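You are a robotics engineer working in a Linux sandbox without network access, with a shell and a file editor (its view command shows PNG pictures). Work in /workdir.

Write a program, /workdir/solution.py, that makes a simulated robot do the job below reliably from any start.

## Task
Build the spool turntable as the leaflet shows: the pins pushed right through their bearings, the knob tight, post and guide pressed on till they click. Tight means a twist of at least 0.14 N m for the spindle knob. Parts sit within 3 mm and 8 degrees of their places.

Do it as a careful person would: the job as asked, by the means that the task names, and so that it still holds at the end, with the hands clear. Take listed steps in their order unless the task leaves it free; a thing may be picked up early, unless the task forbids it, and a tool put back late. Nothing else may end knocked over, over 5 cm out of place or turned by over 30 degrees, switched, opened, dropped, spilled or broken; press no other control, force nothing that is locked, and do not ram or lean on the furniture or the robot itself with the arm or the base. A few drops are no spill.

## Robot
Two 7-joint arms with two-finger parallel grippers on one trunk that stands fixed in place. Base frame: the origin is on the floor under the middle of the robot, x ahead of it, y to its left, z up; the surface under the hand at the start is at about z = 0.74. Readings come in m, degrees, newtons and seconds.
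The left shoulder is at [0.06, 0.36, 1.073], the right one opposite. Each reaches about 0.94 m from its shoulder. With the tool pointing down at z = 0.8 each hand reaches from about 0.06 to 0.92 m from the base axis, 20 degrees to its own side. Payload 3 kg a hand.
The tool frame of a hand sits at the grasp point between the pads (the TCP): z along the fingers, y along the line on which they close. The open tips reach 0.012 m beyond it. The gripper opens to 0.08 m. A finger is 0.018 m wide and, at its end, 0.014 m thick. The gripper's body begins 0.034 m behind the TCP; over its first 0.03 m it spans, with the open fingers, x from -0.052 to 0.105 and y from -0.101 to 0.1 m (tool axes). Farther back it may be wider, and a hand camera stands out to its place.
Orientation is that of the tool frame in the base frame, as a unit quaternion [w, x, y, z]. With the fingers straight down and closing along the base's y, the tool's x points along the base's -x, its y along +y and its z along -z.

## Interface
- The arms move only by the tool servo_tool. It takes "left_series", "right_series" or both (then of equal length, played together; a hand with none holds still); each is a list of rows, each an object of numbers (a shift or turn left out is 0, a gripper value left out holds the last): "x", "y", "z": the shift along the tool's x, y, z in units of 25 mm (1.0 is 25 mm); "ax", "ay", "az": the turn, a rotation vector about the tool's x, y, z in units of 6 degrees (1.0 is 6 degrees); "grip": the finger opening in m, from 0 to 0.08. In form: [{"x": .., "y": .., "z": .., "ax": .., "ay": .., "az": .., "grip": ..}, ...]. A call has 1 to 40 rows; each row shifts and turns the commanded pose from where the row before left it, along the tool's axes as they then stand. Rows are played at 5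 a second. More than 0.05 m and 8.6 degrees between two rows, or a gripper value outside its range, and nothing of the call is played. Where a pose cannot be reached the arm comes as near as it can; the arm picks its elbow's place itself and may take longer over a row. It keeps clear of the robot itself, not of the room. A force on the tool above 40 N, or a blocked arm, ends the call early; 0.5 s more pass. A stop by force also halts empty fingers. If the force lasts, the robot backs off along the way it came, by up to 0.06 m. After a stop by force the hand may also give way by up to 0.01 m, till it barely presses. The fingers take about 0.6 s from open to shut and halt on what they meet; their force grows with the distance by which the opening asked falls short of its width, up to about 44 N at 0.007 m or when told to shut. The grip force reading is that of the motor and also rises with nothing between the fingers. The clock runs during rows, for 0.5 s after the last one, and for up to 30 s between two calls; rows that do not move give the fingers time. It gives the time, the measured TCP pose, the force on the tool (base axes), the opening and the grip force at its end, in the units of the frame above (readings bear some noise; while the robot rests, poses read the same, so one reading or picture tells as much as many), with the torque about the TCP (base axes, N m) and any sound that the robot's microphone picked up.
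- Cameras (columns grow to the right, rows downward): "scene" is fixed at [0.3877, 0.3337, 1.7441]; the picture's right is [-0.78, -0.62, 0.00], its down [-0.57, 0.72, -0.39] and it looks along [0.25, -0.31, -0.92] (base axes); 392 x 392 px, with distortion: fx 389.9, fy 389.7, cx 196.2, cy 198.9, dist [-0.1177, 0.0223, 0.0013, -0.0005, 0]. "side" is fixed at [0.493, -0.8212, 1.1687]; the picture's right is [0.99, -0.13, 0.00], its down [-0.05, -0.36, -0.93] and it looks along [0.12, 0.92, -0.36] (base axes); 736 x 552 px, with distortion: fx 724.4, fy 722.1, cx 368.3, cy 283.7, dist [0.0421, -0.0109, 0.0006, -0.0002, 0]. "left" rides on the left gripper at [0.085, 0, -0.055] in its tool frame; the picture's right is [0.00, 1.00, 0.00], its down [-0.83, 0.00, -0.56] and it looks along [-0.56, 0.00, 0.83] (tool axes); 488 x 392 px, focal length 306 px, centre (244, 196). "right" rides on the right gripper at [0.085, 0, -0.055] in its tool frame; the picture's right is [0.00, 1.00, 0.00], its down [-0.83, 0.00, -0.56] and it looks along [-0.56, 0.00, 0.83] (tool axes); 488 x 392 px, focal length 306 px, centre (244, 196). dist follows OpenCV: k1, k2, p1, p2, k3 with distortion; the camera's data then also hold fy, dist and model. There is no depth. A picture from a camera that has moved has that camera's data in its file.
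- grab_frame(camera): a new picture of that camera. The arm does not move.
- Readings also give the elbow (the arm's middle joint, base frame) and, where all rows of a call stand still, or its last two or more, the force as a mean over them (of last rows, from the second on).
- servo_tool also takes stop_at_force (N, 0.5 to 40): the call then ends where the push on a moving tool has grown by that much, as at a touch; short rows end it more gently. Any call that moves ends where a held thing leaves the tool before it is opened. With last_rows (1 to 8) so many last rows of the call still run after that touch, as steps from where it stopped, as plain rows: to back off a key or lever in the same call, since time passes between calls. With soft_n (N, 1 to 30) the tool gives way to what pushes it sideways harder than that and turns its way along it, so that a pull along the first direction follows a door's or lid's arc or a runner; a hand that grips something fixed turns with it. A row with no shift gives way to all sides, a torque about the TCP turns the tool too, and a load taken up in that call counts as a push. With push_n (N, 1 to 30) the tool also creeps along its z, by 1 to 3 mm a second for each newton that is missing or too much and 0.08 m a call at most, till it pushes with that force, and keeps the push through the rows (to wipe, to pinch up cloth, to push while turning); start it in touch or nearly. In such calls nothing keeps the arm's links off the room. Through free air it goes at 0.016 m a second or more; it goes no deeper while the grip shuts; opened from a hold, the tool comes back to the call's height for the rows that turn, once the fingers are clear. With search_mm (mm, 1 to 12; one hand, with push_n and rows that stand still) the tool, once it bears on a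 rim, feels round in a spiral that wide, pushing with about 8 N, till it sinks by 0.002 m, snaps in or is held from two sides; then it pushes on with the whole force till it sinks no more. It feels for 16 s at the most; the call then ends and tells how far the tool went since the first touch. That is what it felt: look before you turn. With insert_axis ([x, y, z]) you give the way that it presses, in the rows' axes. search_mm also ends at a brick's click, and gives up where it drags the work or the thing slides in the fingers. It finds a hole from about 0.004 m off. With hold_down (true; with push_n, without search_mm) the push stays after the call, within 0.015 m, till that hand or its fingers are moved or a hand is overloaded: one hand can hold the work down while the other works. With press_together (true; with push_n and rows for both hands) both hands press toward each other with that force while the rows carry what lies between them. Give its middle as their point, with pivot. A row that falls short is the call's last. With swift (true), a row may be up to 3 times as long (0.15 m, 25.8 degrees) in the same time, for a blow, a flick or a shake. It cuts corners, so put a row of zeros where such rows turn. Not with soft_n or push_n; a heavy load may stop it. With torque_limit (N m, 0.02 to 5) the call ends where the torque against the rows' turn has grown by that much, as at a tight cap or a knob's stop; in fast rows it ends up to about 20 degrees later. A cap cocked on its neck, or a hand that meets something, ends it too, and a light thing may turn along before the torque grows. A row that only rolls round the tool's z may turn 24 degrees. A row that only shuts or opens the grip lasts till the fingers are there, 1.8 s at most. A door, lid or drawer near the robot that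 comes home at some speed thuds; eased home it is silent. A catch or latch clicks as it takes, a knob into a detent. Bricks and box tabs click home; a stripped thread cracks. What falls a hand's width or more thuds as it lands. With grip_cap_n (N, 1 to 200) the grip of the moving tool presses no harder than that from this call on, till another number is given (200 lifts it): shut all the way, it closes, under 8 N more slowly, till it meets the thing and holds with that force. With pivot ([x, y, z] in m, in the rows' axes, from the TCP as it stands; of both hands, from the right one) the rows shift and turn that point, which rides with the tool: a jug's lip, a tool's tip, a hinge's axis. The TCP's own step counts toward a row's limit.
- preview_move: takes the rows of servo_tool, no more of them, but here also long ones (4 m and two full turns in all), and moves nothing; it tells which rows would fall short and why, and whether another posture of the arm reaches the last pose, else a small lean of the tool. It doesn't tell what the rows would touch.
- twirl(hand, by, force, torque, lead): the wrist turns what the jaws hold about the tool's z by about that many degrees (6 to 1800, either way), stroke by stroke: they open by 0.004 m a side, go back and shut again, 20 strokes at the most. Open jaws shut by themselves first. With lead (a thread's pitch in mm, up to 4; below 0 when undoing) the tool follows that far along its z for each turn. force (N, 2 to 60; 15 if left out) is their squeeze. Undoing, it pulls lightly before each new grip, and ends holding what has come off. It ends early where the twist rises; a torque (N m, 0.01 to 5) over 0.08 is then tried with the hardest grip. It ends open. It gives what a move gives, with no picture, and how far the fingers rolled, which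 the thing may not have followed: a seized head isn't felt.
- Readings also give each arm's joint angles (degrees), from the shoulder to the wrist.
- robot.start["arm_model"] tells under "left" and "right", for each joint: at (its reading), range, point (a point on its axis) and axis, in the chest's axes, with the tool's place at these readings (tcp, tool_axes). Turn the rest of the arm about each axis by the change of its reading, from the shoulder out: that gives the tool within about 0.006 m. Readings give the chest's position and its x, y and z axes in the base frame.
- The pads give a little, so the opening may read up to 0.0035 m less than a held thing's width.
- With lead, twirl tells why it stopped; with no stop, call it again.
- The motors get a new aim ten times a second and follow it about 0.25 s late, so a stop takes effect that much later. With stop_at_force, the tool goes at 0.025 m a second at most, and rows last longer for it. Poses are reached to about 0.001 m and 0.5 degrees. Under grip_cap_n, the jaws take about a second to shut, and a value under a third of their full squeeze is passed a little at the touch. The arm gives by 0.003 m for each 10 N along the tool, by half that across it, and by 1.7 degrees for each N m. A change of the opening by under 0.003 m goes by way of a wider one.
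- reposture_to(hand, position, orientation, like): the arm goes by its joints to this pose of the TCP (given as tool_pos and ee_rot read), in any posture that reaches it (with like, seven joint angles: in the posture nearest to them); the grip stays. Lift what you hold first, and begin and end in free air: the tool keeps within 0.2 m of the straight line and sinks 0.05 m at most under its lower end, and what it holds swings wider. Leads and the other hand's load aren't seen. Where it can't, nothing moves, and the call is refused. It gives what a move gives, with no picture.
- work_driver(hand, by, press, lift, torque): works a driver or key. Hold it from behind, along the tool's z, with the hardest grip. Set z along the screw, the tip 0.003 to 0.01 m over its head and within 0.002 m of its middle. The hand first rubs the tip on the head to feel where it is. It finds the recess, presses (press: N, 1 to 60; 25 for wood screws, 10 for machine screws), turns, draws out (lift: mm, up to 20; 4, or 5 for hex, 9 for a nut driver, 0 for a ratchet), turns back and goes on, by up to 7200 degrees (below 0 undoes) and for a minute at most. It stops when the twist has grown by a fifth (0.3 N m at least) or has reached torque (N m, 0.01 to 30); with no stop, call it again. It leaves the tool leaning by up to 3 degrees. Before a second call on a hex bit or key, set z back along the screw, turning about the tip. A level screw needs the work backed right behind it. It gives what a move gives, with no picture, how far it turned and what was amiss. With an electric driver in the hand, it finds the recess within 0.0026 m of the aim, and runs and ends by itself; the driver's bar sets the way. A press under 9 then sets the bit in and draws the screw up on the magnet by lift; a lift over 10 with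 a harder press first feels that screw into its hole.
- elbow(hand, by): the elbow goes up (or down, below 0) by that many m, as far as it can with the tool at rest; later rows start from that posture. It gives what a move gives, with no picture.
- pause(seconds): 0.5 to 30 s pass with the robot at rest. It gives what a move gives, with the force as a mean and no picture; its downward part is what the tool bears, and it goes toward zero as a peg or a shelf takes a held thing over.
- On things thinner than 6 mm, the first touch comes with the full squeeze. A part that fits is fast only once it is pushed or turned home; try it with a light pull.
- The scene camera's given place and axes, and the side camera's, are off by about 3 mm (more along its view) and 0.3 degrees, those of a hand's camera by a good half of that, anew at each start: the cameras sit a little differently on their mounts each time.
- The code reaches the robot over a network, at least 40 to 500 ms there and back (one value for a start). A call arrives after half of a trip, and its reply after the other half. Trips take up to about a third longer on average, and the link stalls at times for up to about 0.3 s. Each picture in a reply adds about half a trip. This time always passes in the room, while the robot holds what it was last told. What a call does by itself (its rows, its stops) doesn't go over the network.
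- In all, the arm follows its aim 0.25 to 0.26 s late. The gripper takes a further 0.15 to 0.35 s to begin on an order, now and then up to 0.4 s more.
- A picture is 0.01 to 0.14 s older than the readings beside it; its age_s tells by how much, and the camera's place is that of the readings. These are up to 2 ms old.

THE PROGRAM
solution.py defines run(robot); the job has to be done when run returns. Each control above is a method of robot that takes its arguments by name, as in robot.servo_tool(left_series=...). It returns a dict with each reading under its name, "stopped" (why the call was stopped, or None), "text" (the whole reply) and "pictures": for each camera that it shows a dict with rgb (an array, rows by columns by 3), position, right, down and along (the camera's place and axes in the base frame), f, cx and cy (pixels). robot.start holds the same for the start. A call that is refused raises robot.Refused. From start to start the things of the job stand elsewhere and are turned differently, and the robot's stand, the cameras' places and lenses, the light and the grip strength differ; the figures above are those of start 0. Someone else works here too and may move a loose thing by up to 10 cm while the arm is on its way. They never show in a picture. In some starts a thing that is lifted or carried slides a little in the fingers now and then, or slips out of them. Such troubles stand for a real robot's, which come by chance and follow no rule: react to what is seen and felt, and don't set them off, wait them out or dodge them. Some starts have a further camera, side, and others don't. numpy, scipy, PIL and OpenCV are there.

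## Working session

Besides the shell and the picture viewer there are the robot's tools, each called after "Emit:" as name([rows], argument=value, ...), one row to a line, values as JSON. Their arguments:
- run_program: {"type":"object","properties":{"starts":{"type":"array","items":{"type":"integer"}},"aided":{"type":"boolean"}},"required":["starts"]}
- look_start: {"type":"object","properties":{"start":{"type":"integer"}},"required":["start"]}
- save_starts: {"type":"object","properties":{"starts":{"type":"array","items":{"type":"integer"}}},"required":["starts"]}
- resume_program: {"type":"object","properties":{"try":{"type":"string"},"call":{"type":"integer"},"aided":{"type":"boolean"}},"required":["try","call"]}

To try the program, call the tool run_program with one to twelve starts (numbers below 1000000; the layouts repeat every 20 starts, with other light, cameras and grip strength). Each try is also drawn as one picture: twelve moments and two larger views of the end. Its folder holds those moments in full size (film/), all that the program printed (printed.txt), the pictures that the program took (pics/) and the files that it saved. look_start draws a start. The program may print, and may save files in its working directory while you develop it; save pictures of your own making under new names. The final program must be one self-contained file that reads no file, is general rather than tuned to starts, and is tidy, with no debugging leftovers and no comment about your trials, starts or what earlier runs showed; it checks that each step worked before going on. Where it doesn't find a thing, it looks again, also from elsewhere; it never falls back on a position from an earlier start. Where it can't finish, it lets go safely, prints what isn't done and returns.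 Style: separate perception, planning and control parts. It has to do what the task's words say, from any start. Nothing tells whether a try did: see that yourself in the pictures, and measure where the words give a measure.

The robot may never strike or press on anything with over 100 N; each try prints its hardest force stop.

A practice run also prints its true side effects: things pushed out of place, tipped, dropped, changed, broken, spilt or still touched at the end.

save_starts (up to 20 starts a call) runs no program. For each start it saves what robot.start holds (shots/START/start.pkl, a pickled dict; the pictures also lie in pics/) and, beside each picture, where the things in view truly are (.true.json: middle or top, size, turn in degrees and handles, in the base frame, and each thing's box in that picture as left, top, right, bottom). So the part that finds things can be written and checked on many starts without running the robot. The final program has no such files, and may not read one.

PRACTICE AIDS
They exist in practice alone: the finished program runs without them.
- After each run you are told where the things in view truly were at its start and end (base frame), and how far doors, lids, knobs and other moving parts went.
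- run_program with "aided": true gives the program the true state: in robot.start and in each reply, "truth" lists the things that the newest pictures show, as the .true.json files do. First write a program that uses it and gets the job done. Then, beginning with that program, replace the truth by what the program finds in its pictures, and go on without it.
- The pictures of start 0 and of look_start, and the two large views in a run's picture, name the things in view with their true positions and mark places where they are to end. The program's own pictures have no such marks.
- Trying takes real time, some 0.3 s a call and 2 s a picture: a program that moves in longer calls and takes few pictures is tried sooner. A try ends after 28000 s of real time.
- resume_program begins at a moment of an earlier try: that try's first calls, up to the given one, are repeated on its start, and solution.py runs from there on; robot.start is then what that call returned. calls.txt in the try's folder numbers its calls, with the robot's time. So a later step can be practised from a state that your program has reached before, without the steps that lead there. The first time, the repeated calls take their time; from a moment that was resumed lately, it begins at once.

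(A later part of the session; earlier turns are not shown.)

View /workdir/v/all_scene.png

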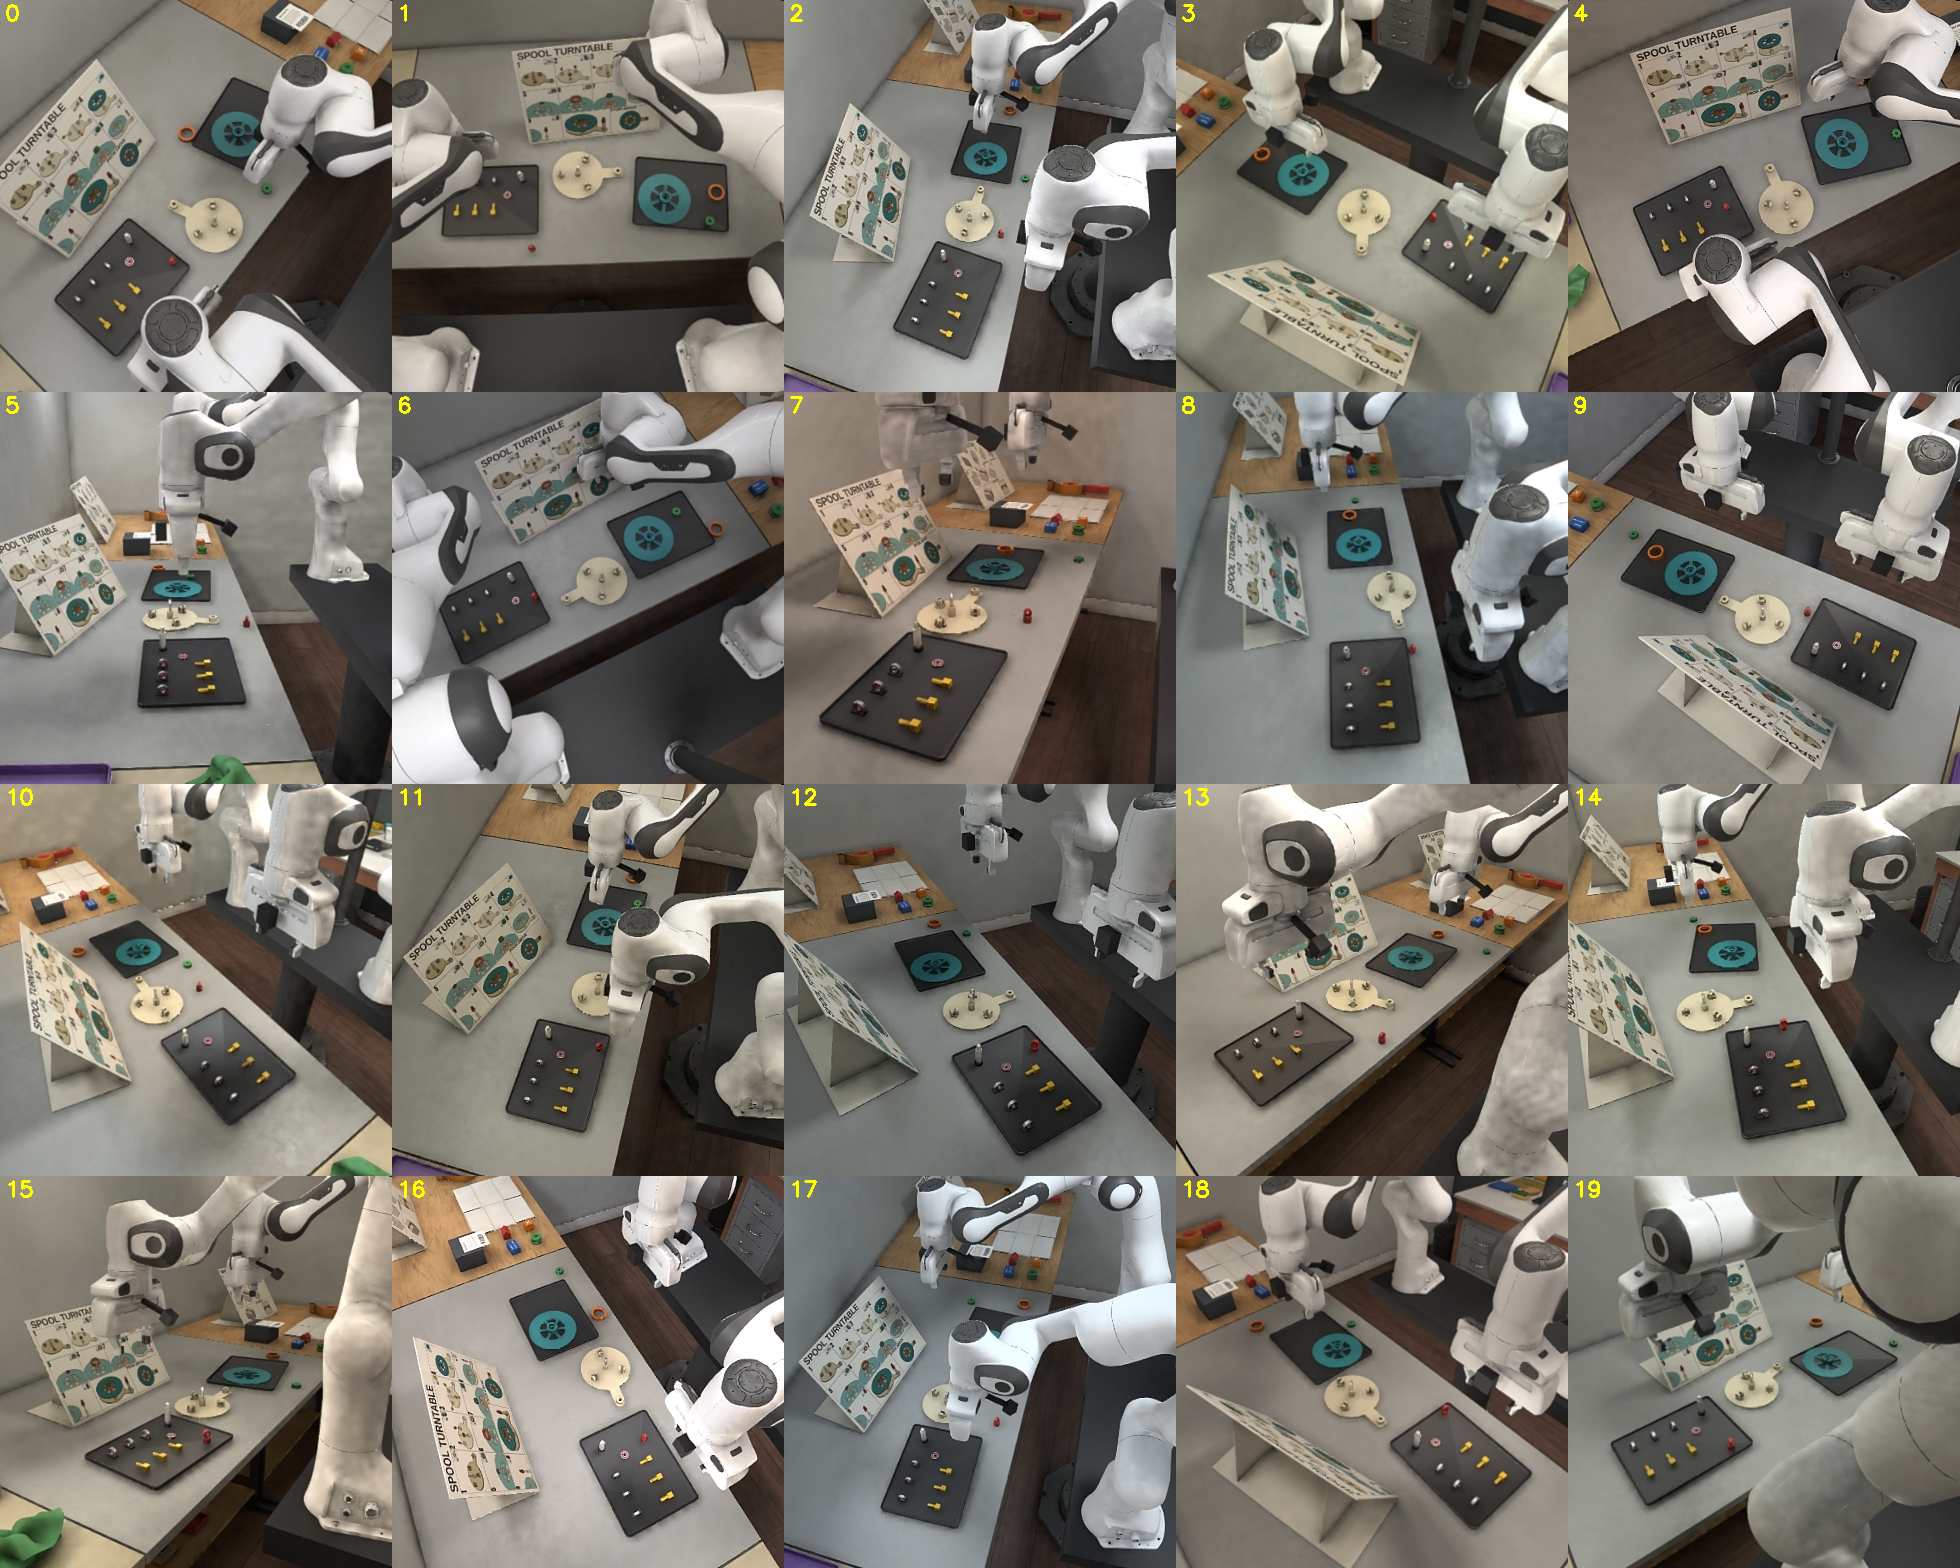

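View /workdir/v/all_side.png

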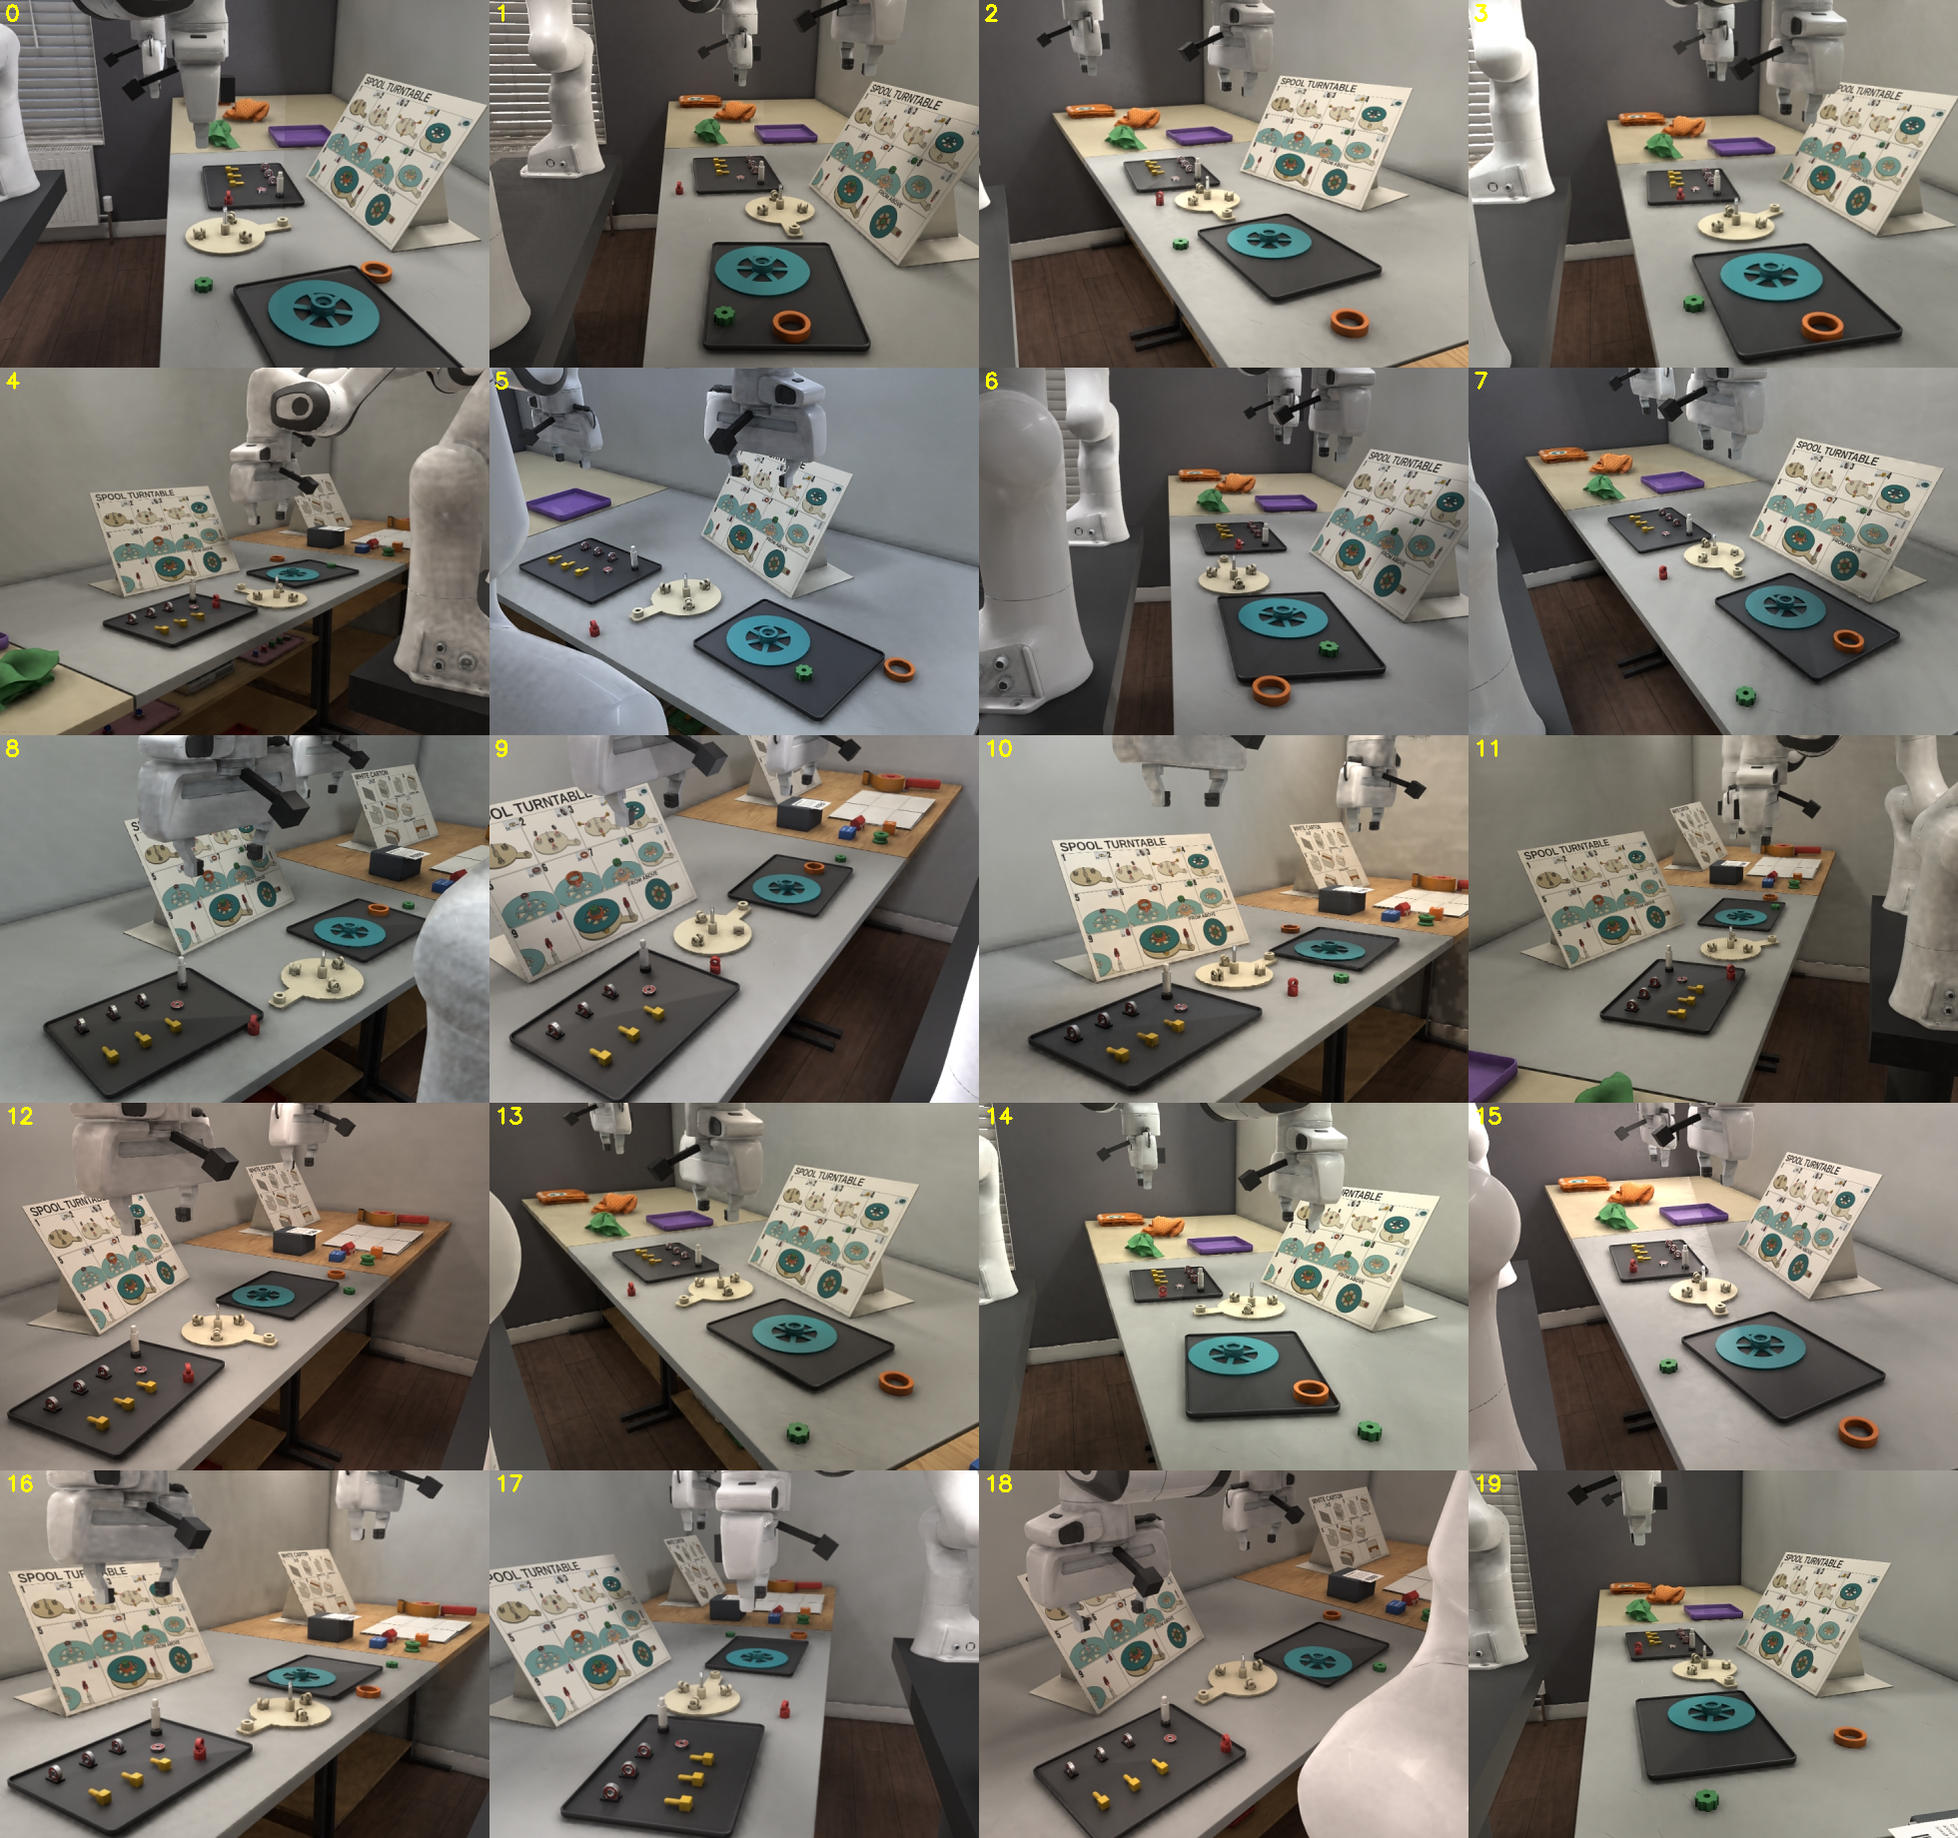

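```bash
cd /workdir; cat > dev/lib0.py <<'E'
import numpy as np, cv2, pickle, os, time
from scipy.spatial.transform import Rotation as Rot
def quat2R(q): return Rot.from_quat([q[1],q[2],q[3],q[0]]).as_matrix()
def Rz(a): return Rot.from_euler('z',a,degrees=True).as_matrix()
def Ry(a): return Rot.from_euler('y',a,degrees=True).as_matrix()
def Rx(a): return Rot.from_euler('x',a,degrees=True).as_matrix()
DOWN=np.diag([-1.,1,-1])
def down(yaw=0,pitch=0): return Rz(yaw)@Ry(-pitch)@DOWN
class Bot:
    def __init__(s,robot):
        s.r=robot; s.last=robot.start; s.n=0; s.log=[]
    def pose(s,h): return np.array(s.last[h+'_tool_pos']),quat2R(s.last[h+'_ee_rot'])
    def rows(s,p0,R0,p1,R1,step=0.04,ang=8):
        rv=Rot.from_matrix(R0.T@R1).as_rotvec()
        n=max(1,int(np.ceil(max(np.linalg.norm(p1-p0)/step,np.degrees(np.linalg.norm(rv))/ang))))
        out=[];R=R0
        for i in range(n):
            d=R.T@(p1-p0)/n/0.025; a=np.degrees(rv)/n/6
            out.append(dict(x=float(d[0]),y=float(d[1]),z=float(d[2]),ax=float(a[0]),ay=float(a[1]),az=float(a[2])))
            R=R@Rot.from_rotvec(rv/n).as_matrix()
        return out
    def servo(s,h,rows,**k):
        for i in range(0,len(rows),40):
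            s.last=s.r.servo_tool(**{h+'_series':rows[i:i+40]},**k)
            if s.last['stopped']: print('STOP',s.last['stopped']); break
        return s.last
    def go(s,h,p,R=None,step=0.04,grip=None,**k):
        p0,R0=s.pose(h)
        if R is None:R=R0
        rows=s.rows(p0,R0,np.array(p,float),R,step)
        if grip is not None: rows[0]['grip']=grip
        s.servo(h,rows,**k)
        p1,R1=s.pose(h)
        print('go',h,np.round(p,4),'err mm',np.round((p1-p)*1000,1),'deg',np.round(np.degrees(Rot.from_matrix(R1@R.T).as_rotvec()),2),'t',s.last['time_s'],'F',s.last[h+'_wrist_force'],'q',s.last[h+'_joint angles'])
    def grip(s,h,w,**k):
        s.servo(h,[dict(grip=w)],**k); print('grip',w,s.last[h+'_width'],s.last[h+'_grasp_force'],s.last['time_s'])
    def snap(s,cam,name):
        r=s.r.grab_frame(camera=cam); p=r['pictures'][cam]
        cv2.imwrite(f'{name}.png',p['rgb'][:,:,::-1])
        pickle.dump(dict(pic=p,truth=r.get('truth'),read={k:v for k,v in s.last.items() if k!='pictures'}),open(f'{name}.pkl','wb'))
        return r
    def look(s,h,target,dist,yaw=0,pitch=0):
        R=down(yaw,pitch); al=R@np.array([-0.562,0,0.827])
        s.go(h,np.array(target)-al*dist-R@np.array([0.085,0,-0.055]),R)
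E
cat dev/lib0.py - > solution.py <<'E'
def run(robot):
    b=Bot(robot)
    print(os.getcwd(), os.listdir('.'))
    T={}
    for t in robot.start['truth']: T.setdefault(t['name'],[]).append(t)
    print(robot.start['truth'])
    L=np.array([0.796, -0.063, 0.873]); yaw=6
    b.go('left',[0.45,0.45,1.05])
    u=Rz(yaw)@np.array([0,1,0]); n=Rz(yaw)@np.array([1,0,0])
    c=L-0.02*n
    b.look('right',c,0.34,yaw,25)
    print(b.last['text'],list(b.last),list(b.last['pictures']))
    r=b.snap('right','leaf'); print(r['text'],list(r))
    for j,dz in enumerate([0.07,-0.01,-0.07]):
      for i,dy in enumerate([-0.11,0.11][::(-1)**j]):
        b.look('right',c+dy*u+np.array([0,0,dz])+0.55*dz*n,0.18,yaw,20)
        b.snap('right',f'leaf{j}{int(dy>0)}')
    b.go('right',[0.5,-0.1,1.0],down())
    B=np.array([0.572,-0.012,0.75])
    for yaw in [0,60,-60,-120]:
        b.look('right',B,0.2,yaw,0); b.snap('right',f'base{yaw}')
    b.look('right',B,0.19,0,-30); b.snap('right',f'basetop')
    b.go('right',[0.45,-0.3,0.95],down())
    for nme in ['spool platter','spool collar','spindle knob']:
        b.look('right',T[nme][0]['centre'],0.13,0,0); b.snap('right',nme.split()[1])
    b.go('right',[0.45,-0.35,0.95],down())
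    for nme,p in [('pin',[0.466, 0.295, 0.753]),('bear',[0.556, 0.295, 0.757]),('flat',[0.51, 0.2, 0.749]),('post',[0.558, 0.155, 0.79]),('guide',[0.346, 0.124, 0.756])]:
        for yaw in [0,-70]:
            b.look('left',p,0.2,yaw,0)
            b.look('left',p,0.135 if nme!='flat' else 0.16,yaw,0); b.snap('left',f'{nme}{yaw}')
            b.look('left',p,0.2,yaw,0)
E
```

```text
(no output)
```

Emit:
run_program(starts=[1], aided=true)

```text
start 1: the program ran to its end; ended at 98 s after 74 calls; force stops 0; side effects: none; picture: runs/002_start1/film.png
truly, at the start (base frame, m): turntable base middle [0.572, -0.044, 0.772], turned -89.0 degrees; ball bearing middle [0.556, 0.35, 0.757], turned 0.0 degrees; axle pin middle [0.466, 0.35, 0.753], turned -180.0 degrees; ball bearing middle [0.556, 0.295, 0.757], turned 0.0 degrees; axle pin middle [0.466, 0.295, 0.753], turned -180.0 degrees; ball bearing middle [0.556, 0.24, 0.757], turned 0.0 degrees; axle pin middle [0.466, 0.24, 0.753], turned -180.0 degrees; spool platter middle [0.484, -0.273, 0.756], turned 170.0 degrees; ball bearing middle [0.51, 0.2, 0.749], turned -90.0 degrees; spool collar middle [0.496, -0.432, 0.753], turned 118.0 degrees; spindle knob middle [0.408, -0.399, 0.752], turned -96.0 degrees; guide post middle [0.558, 0.155, 0.777], turned -90.0 degrees; filament guide middle [0.346, 0.124, 0.756], turned -9.0 degrees; bearing tray middle [0.498, 0.25, 0.748], turned -90.0 degrees; turntable leaflet middle [0.796, -0.063, 0.873], turned -84.0 degrees; platter tray middle [0.499, -0.326, 0.746], turned -97.0 degrees
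truly, at the end (base frame, m): turntable base middle [0.572, -0.044, 0.772], turned -89.0 degrees; ball bearing middle [0.556, 0.35, 0.757], turned 0.0 degrees; axle pin middle [0.466, 0.35, 0.753], turned -180.0 degrees; ball bearing middle [0.556, 0.295, 0.757], turned 0.0 degrees; axle pin middle [0.466, 0.295, 0.753], turned -180.0 degrees; ball bearing middle [0.556, 0.24, 0.757], turned 0.0 degrees; axle pin middle [0.466, 0.24, 0.753], turned -180.0 degrees; spool platter middle [0.484, -0.273, 0.756], turned 170.0 degrees; ball bearing middle [0.51, 0.2, 0.749], turned -90.0 degrees; spool collar middle [0.496, -0.432, 0.753], turned 118.0 degrees; spindle knob middle [0.408, -0.399, 0.752], turned -96.0 degrees; guide post middle [0.558, 0.155, 0.777], turned -90.0 degrees; filament guide middle [0.346, 0.124, 0.756], turned -9.0 degrees; platter tray middle [0.499, -0.326, 0.746], turned -97.0 degrees; bearing tray middle [0.498, 0.25, 0.748], turned -90.0 degrees
.3  0.2] deg [-0.46  0.34  0.34] t 72.3 F [-0.7, 0.2, -0.2] q [15.3, 15.1, 4.1, 142.4, -1.3, 22.8, 20.8]
go left [0.4826 0.2    0.8594] err mm [-0.6 -0.4 -0.3] deg [ 0.34 -0.23  0.  ] t 73.4 F [1.7, -0.1, -1.0] q [16.3, 7.3, 4.3, 147.0, -2.1, 25.6, 22.5]
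go left [0.5006 0.2257 0.8594] err mm [0.9 1.  0.1] deg [ 0.03 -0.16 -0.37] t 75.9 F [0.4, -0.8, 0.5] q [6.1, 8.6, 10.2, 145.1, -3.5, 26.4, -51.0]
go left [0.5083 0.2046 0.8263] err mm [-0.2  0.3  1. ] deg [ 0.1   0.35 -0.05] t 77.0 F [-0.1, -0.9, 0.5] q [8.4, 15.4, 9.7, 141.9, -6.4, 23.4, -46.3]
go left [0.5006 0.2257 0.8594] err mm [-0.9 -0.7 -0.7] deg [-0.45 -0.24  0.2 ] t 78.2 F [-0.1, 0.4, -0.2] q [5.6, 8.5, 10.9, 145.5, -2.8, 26.0, -50.9]
go left [0.5306 0.155  0.9004] err mm [ 0.6  0.4 -1. ] deg [0.11 0.11 0.46] t 80.7 F [0.3, 0.5, 0.3] q [17.1, 9.9, 6.3, 134.5, -1.9, 35.8, 25.3]
go left [0.5671 0.155  0.8466] err mm [ 0.5 -0.8  0.8] deg [ 0.    0.23 -0.34] t 81.8 F [0.3, -1.5, 0.4] q [18.5, 20.9, 3.4, 127.6, -2.2, 31.7, 23.2]
go left [0.5306 0.155  0.9004] err mm [ 0.3  1.3 -1.3] deg [-0.11 -0.23  0.23] t 83.2 F [0.4, -0.4, -1.2] q [19.1, 9.6, 4.3, 135.1, -1.3, 35.0, 24.6]
go left [0.5486 0.1807 0.9004] err mm [-0.5 -0.8  0.2] deg [ 0.07  0.09 -0.46] t 85.6 F [0.0, 0.1, -0.7] q [9.8, 10.7, 10.4, 133.1, -3.3, 36.5, -47.9]
go left [0.5611 0.1464 0.8466] err mm [0.6 0.9 0.5] deg [ 0.19 -0.13  0.36] t 86.7 F [-0.1, -0.2, 0.4] q [13.0, 20.8, 9.6, 128.3, -7.1, 31.3, -41.7]
go left [0.5486 0.1807 0.9004] err mm [-1.3  0.1 -0.6] deg [ 0.    0.   -0.05] t 88.2 F [-0.8, 1.3, -0.8] q [9.3, 10.7, 10.7, 133.4, -3.3, 36.1, -47.6]
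go left [0.3186 0.124  0.8664] err mm [0.4 1.1 0.6] deg [0.11 0.11 0.11] t 90.7 F [-1.4, 0.9, 0.1] q [22.2, -8.3, 22.1, 165.2, 8.0, 22.9, 36.8]
go left [0.3551 0.124  0.8126] err mm [ 0.2 -1.7  0.3] deg [-0.11  0.   -0.11] t 91.8 F [-0.3, 0.1, 0.0] q [18.0, 8.2, 18.1, 159.1, -10.9, 13.2, 46.5]
go left [0.3186 0.124  0.8664] err mm [-0.7  1.5  0.1] deg [-0.34 -0.23  0.  ] t 93.2 F [-0.5, -0.9, 0.3] q [19.8, -8.7, 25.0, 165.7, 9.9, 22.1, 35.5]
go left [0.3366 0.1497 0.8664] err mm [ 1.9 -0.4 -0.1] deg [ 0.38  0.15 -0.62] t 95.7 F [-0.2, 0.1, 0.6] q [25.3, -7.8, 13.0, 165.2, 4.0, 22.8, -36.1]
go left [0.3491 0.1154 0.8126] err mm [-1.2 -0.1 -0.3] deg [-0.03  0.16  0.36] t 96.8 F [-1.4, 0.3, -0.1] q [25.5, 8.0, 13.0, 159.3, -7.5, 13.1, -23.9]
go left [0.3366 0.1497 0.8664] err mm [ 0.3 -0.5 -0.3] deg [-0.2  -0.28  0.27] t 98.1 F [0.4, 0.1, 0.2] q [23.1, -8.3, 15.7, 165.9, 6.1, 21.8, -36.7]
```

```bash
cd /workdir; ls runs/* runs/002_start1/*/ | head -120; head -c 7000 runs/002_start1/printed.txt | cut -c1-900; head -20 runs/002_start1/calls.txt
```

```text
runs/002_start1:
base-120.pkl
base-120.png
base-60.pkl
base-60.png
base0.pkl
base0.png
base60.pkl
base60.png
basetop.pkl
basetop.png
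bear-70.pkl
bear-70.png
bear0.pkl
bear0.png
calls.txt
collar.pkl
collar.png
film
film.png
flat-70.pkl
flat-70.png
flat0.pkl
flat0.png
guide-70.pkl
guide-70.png
guide0.pkl
guide0.png
knob.pkl
knob.png
leaf.pkl
leaf.png
leaf00.pkl
leaf00.png
leaf01.pkl
leaf01.png
leaf10.pkl
leaf10.png
leaf11.pkl
leaf11.png
leaf20.pkl
leaf20.png
leaf21.pkl
leaf21.png
pics
pin-70.pkl
pin-70.png
pin0.pkl
pin0.png
platter.pkl
platter.png
post-70.pkl
post-70.png
post0.pkl
post0.png
printed.txt
solution.py

runs/002_start1/film/:
00_0s.png
01_11s.png
02_16s.png
03_29s.png
04_38s.png
05_50s.png
06_55s.png
07_67s.png
08_72s.png
09_86s.png
10_91s.png
11_98s.png

runs/002_start1/pics/:
000_left.json
000_left.png
000_right.json
000_right.png
000_scene.json
000_scene.png
000_side.json
000_side.png
003_right.json
003_right.png
006_right.json
006_right.png
008_right.json
008_right.png
011_right.json
011_right.png
013_right.json
013_right.png
016_right.json
016_right.png
018_right.json
018_right.png
022_right.json
022_right.png
024_right.json
024_right.png
027_right.json
027_right.png
029_right.json
029_right.png
032_right.json
032_right.png
035_right.json
035_right.png
038_right.json
038_right.png
040_right.json
040_right.png
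045_left.json
045_left.png
050_left.json
050_left.png
055_left.json
055_left.png
060_left.json
060_left.png
065_left.json
/workdir/runs/002_start1 ['.link', 'solution.py', 'printed.txt', 'pics']
[{'name': 'turntable base', 'centre': [0.572, -0.044, 0.772], 'size': [0.216, 0.152, 0.065], 'yaw': -89.0, 'tilt': 0, 'foot_top_z': [0.74, 0.805]}, {'name': 'ball bearing', 'centre': [0.556, 0.35, 0.757], 'size': [0.022, 0.022, 0.007], 'yaw': 0.0, 'tilt': 90, 'foot_top_z': [0.745, 0.769]}, {'name': 'axle pin', 'centre': [0.466, 0.35, 0.753], 'size': [0.014, 0.014, 0.035], 'yaw': -180.0, 'tilt': 90, 'foot_top_z': [0.746, 0.76]}, {'name': 'ball bearing', 'centre': [0.556, 0.295, 0.757], 'size': [0.022, 0.022, 0.007], 'yaw': 0.0, 'tilt': 90, 'foot_top_z': [0.745, 0.769]}, {'name': 'axle pin', 'centre': [0.466, 0.295, 0.753], 'size': [0.014, 0.014, 0.035], 'yaw': -180.0, 'tilt': 90, 'foot_top_z': [0.746, 0.76]}, {'name': 'ball bearing', 'centre': [0.556, 0.24, 0.757], 'size': [0.022, 0.022, 0.007], 'yaw': 0.0, 'tilt': 90, 'foot_top_z': [0.745, 0.769]}, {'name': 'axle pin', 'centre': [0.466, 
go left [0.45 0.45 1.05] err mm [ 0.4 -0.9  0.4] deg [-0.23 -0.11  0.  ] t 1.8 F [0.2, 0.8, 0.3] q [-3.4, -24.7, -9.1, 147.0, -4.3, 57.5, -9.5]
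go right [ 0.5854 -0.0851  1.0332] err mm [-0.7  0.1  0.5] deg [-0.16 -0.24  0.07] t 3.3 F [0.2, -0.8, 0.3] q [18.1, 1.7, 10.1, 130.0, -22.1, 26.5, 39.9]
time_s: 3.3
left_tool_pos: [0.4502, 0.449, 1.0506]
left_ee_rot: [0.0, 0.0, 1.0, 0.0]
left_wrist_force: [-0.3, 0.3, 0.4]
left_torque: [-0.01, 0.0, -0.02]
left_width: 0.0801
left_grasp_force: 0.1
left_joint angles: [-3.5, -24.7, -9.0, 147.0, -4.4, 57.6, -9.2]
left_elbow: [0.0029, 0.3692, 1.3934]
right_tool_pos: [0.5847, -0.085, 1.0337]
right_ee_rot: [0.218, -0.052, 0.974, 0.01]
right_wrist_force: [0.2, -0.8, 0.3]
right_torque: [0.02, -0.01, 0.01]
right_width: 0.0802
right_grasp_force: 0.0
right_joint angles: [18.1, 1.7, 10.1, 130.0, -22.1, 26.5, 39.9]
right_elbow: [0.1415, -0.3186, 1.3861]
right joints allow a turn about the tool's z of: [80.0, -240.0]
chest position: [-0.0001, -0.0002, 1.073]
chest axes: [[1.0, 0.0, 0.0001], [0.0, 1.0, 0.0002], [-0.0001, -0.0002, 1.0]] ['stopped', 'text', 'time_s', 'left_tool_pos', 'left_ee_rot', 'left_wrist_force', 'left_torque', 'left_width', 'left_grasp_force', 'left_joint angles', 'left_elbow', 'right_tool_pos', 'right_ee_rot', 'right_wrist_force', 'right_torque', 'right_width', 'right_grasp_force', 'right_joint angles', 'right_elbow', "right joints allow a turn about the tool's z of", 'chest position', 'chest axes', 'truth', 'pictures'] []
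taken ['stopped', 'text', 'taken', 'truth', 'pictures']
go right [ 0.7789 -0.1754  1.0257] err mm [-0.4  0.3 -1.9] deg [0.37 0.42 0.36] t 5.5 F [-0.7, 0.8, 0.1] q [8.0, 27.6, 7.9, 93.5, -9.3, 40.0, 14.2]
go right [0.7559 0.0434 1.0257] err mm [ 2.8 -1.9 -0.5] deg [-0.05 -0.08 -0.42] t 8.6 F [-0.4, -0.8, -0.3] q [27.0, 41.5, 6.4, 69.7, -16.4, 51.8, 33.8]
go right [0.7121 0.0388 0.9457] err mm [ 0.2  2.4 -0.2] deg [-0.13  0.03  0.03] t 10.9 F [-0.7, 0.5, -0.3] q [28.6, 38.0, 5.0, 87.5, -19.3, 38.0, 39.5]
go right [ 0.7351 -0.18    0.9457] err mm [-0.2 -0.5 -0.3] deg [-0.02 -0.08  0.05] t 13.8 F [0.4, 0.0, -0.1] q [8.9, 26.4, 6.4, 108.0, -12.7, 26.5, 18.5]
go right [ 0.7023 -0.1835  0.8857] err mm [ 0.1 -1.7  0.1] deg [-0.02  0.04  0.05] t 15.9 F [-0.1, 0.5, 0.9] q [10.8, 28.1, 3.8, 115.7, -15.6, 17.0, 22.0]
go right [0.6793 0.0353 0.8857] err mm [1.  0.5 0.7] deg [-0.23  0.03 -0.1 ] t 18.1 F [-0.4, -0.3, -0.1] q [31.7, 38.4, 1.7, 96.1, -21.1, 29.3, 43.9]
go right [ 0.5 -0.1  1. ] err mm [-1.5 -0.9 -1.3] deg [ 0.46 -0.34  0.  ] t 20.7 F [0.0, -0.6, 0.2] q [21.7, -1.6, 8.8, 132.0, 0.5, 49.0, 30.2]
go right [ 0.5446 -0.012   0.8604] err mm [-0.9 -0.5  0.4] deg [-0.34  0.46 -0.11] t 22.4 F [-0.5, -0.3, -0.5] q [26.6, 25.8, 9.2, 116.9, -6.4, 38.3, 40.0]
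go right [ 0.5583 -0.0357  0.8604] err mm [ 0.8  0.4 -1.4] deg [-0.14 -0.21  0.41] t 24.9 F [0.2, -0.3, 0.6] q [14.1, 26.9, 19.1, 117.3, -14.2, 37.9, -17.8]
go right [0.5583 0.0117 0.8604] err mm [-0.5 -0.1  0.1] deg [ 0.35 -0.07 -0.51] t 29.3 F [0.1, 0.5, 0.0] q [38.6, 28.7, -2.0, 111.7, 2.0, 39.4, 95.8]
go right [0.5857 0.0117 0.8604] err mm [ 0.2 -1.5 -0.5] deg [-0.06  0.1   0.26] t 32.7 F [1.0, -0.1, -0.1] q [92.5, 67.6, -72.9, 100.9, 69.8, 70.2, 118.3]
go right [ 0.6042 -0.012   0.8493] err mm [0.1 1.8 0.8] deg [-0.14 -0.2  -0.08] t 37.6 F [-0.9, 0.7, -0.4] q [61.3, 63.9, -53.2, 71.7, 53.8, 97.8, 6.1]
go right [ 0.45 -0.3   0.95] err mm [ 0.7 -0.2 -0.1] deg [ 0.34  0.23 -0.11] t 40.5 F [0.8, 0.5, 0.0] q [118.5, 43.1, -107.6, 151.1, 50.9, 57.6, -28.4]
go right [ 0.4959 -0.273   0.8085] err mm [-0.8 -0.7  0.1] deg [-0.23  0.    0.11] t 42.1 F [0.2, -0.2, -0.6] q [85.5, 41.8, -65.3, 141.5, 67.7, 40.7, -34.5]
go right [ 0.5079 -0.432   0.8055] err mm [-0.3  0.4  0.1] deg [0.   0.   0.11] t 43.9 F [-0.7, 0.6, -0.1] q [64.2, 44.1, -65.0, 139.5, 69.0, 42.5, -55.4]
go right [ 0.4199 -0.399   0.8045] err mm [1.2 0.5 0.3] deg [-0.23 -0.34  0.  ] t 45.5 F [0.7, -0.6, -0.3] q [80.0, 35.9, -70.2, 155.1, 73.9, 34.7, -56.5]
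go right [ 0.45 -0.35  0.95] err mm [ 1.2 -1.2  0.8] deg [-0.23  0.23 -0.11] t 47.3 F [1.2, -0.6, 0.1] q [111.8, 44.4, -108.0, 151.7, 51.3, 58.3, -35.9]
go left [0.4386 0.295  0.8634] err mm [-1.4  0.7 -0.8] deg [0. 0. 0.] t 49.5 F [0.9, 0.4, 0.7] q [6.2, -2.2, 3.5, 159.5, 0.3, 22.8, 9.5]
go left [0.4751 0.295  0.8096] err mm [ 0.8 -0.3  0.3] deg [0.   0.11 0.  ] t 50.7 F [-0.1, -0.1, 0.7] q [5.9, 12.6, 2.6, 151.6, -2.0, 16.1, 10.3]
go left [0.4386 0.295  0.8634] err mm [-1.   0.2  0.3] deg [ 0.   -0.11  0.11] t 52.2 F [0.0, -1.0, 0.0] q [6.0, -2.3, 3.9, 159.4, 0.4, 22.8, 9.6]
go left [0.4566 0.3207 0.8634] err mm [0.7 0.3 0.
1 1.8 s servo_tool
2 3.3 s servo_tool
3 3.5 s grab_frame
4 5.5 s servo_tool
5 5.7 s grab_frame
6 8.6 s servo_tool
7 8.8 s grab_frame
8 10.9 s servo_tool
9 11.1 s grab_frame
10 13.8 s servo_tool
11 14.0 s grab_frame
12 15.9 s servo_tool
13 16.1 s grab_frame
14 18.1 s servo_tool
15 18.4 s grab_frame
16 20.7 s servo_tool
17 22.4 s servo_tool
18 22.6 s grab_frame
19 24.9 s servo_tool
20 25.1 s grab_frame
```

```bash
cd /workdir; cat > dev/mont.py <<'E'
import sys,cv2,numpy as np,os
# mont.py out cols scale [crop=x0,y0,x1,y1] files...
out,cols,sc=sys.argv[1],int(sys.argv[2]),float(sys.argv[3]); fs=sys.argv[4:]; crop=None
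if fs[0].startswith('crop='): crop=list(map(int,fs[0][5:].split(','))); fs=fs[1:]
ims=[]
for f in fs:
    im=cv2.imread(f)
    if crop: im=im[crop[1]:crop[3],crop[0]:crop[2]]
    im=cv2.resize(im,None,fx=sc,fy=sc,interpolation=cv2.INTER_CUBIC if sc>=1 else cv2.INTER_AREA)
    cv2.putText(im,os.path.basename(f)[:-4],(4,14),0,0.5,(0,255,255),1); ims.append(im)
H=max(i.shape[0] for i in ims);W=max(i.shape[1] for i in ims)
ims=[cv2.copyMakeBorder(i,0,H-i.shape[0],0,W-i.shape[1],0) for i in ims]
while len(ims)%cols: ims.append(np.zeros_like(ims[0]))
cv2.imwrite(out,np.vstack([np.hstack(ims[i:i+cols]) for i in range(0,len(ims),cols)]))
E
R=runs/002_start1; python3 dev/mont.py v/leaf.png 2 2 $R/leaf{20,21,10,11,00,01}.png; python3 -c "
import cv2
cv2.imwrite('v/leaf.png',cv2.imread('v/leaf.png')[::-1,::-1]);cv2.imwrite('v/leaf1.png',cv2.resize(cv2.imread('$R/leaf.png')[::-1,::-1],None,fx=3,fy=3,interpolation=cv2.INTER_CUBIC))"
python3 dev/mont.py v/base.png 2 2 $R/base*.png $R/platter.png; python3 dev/mont.py v/parts.png 4 3 crop=164,116,324,276 $R/{pin,bear,flat,post,guide}*.png $R/{collar,knob}.png
```

```text
(no output)
```

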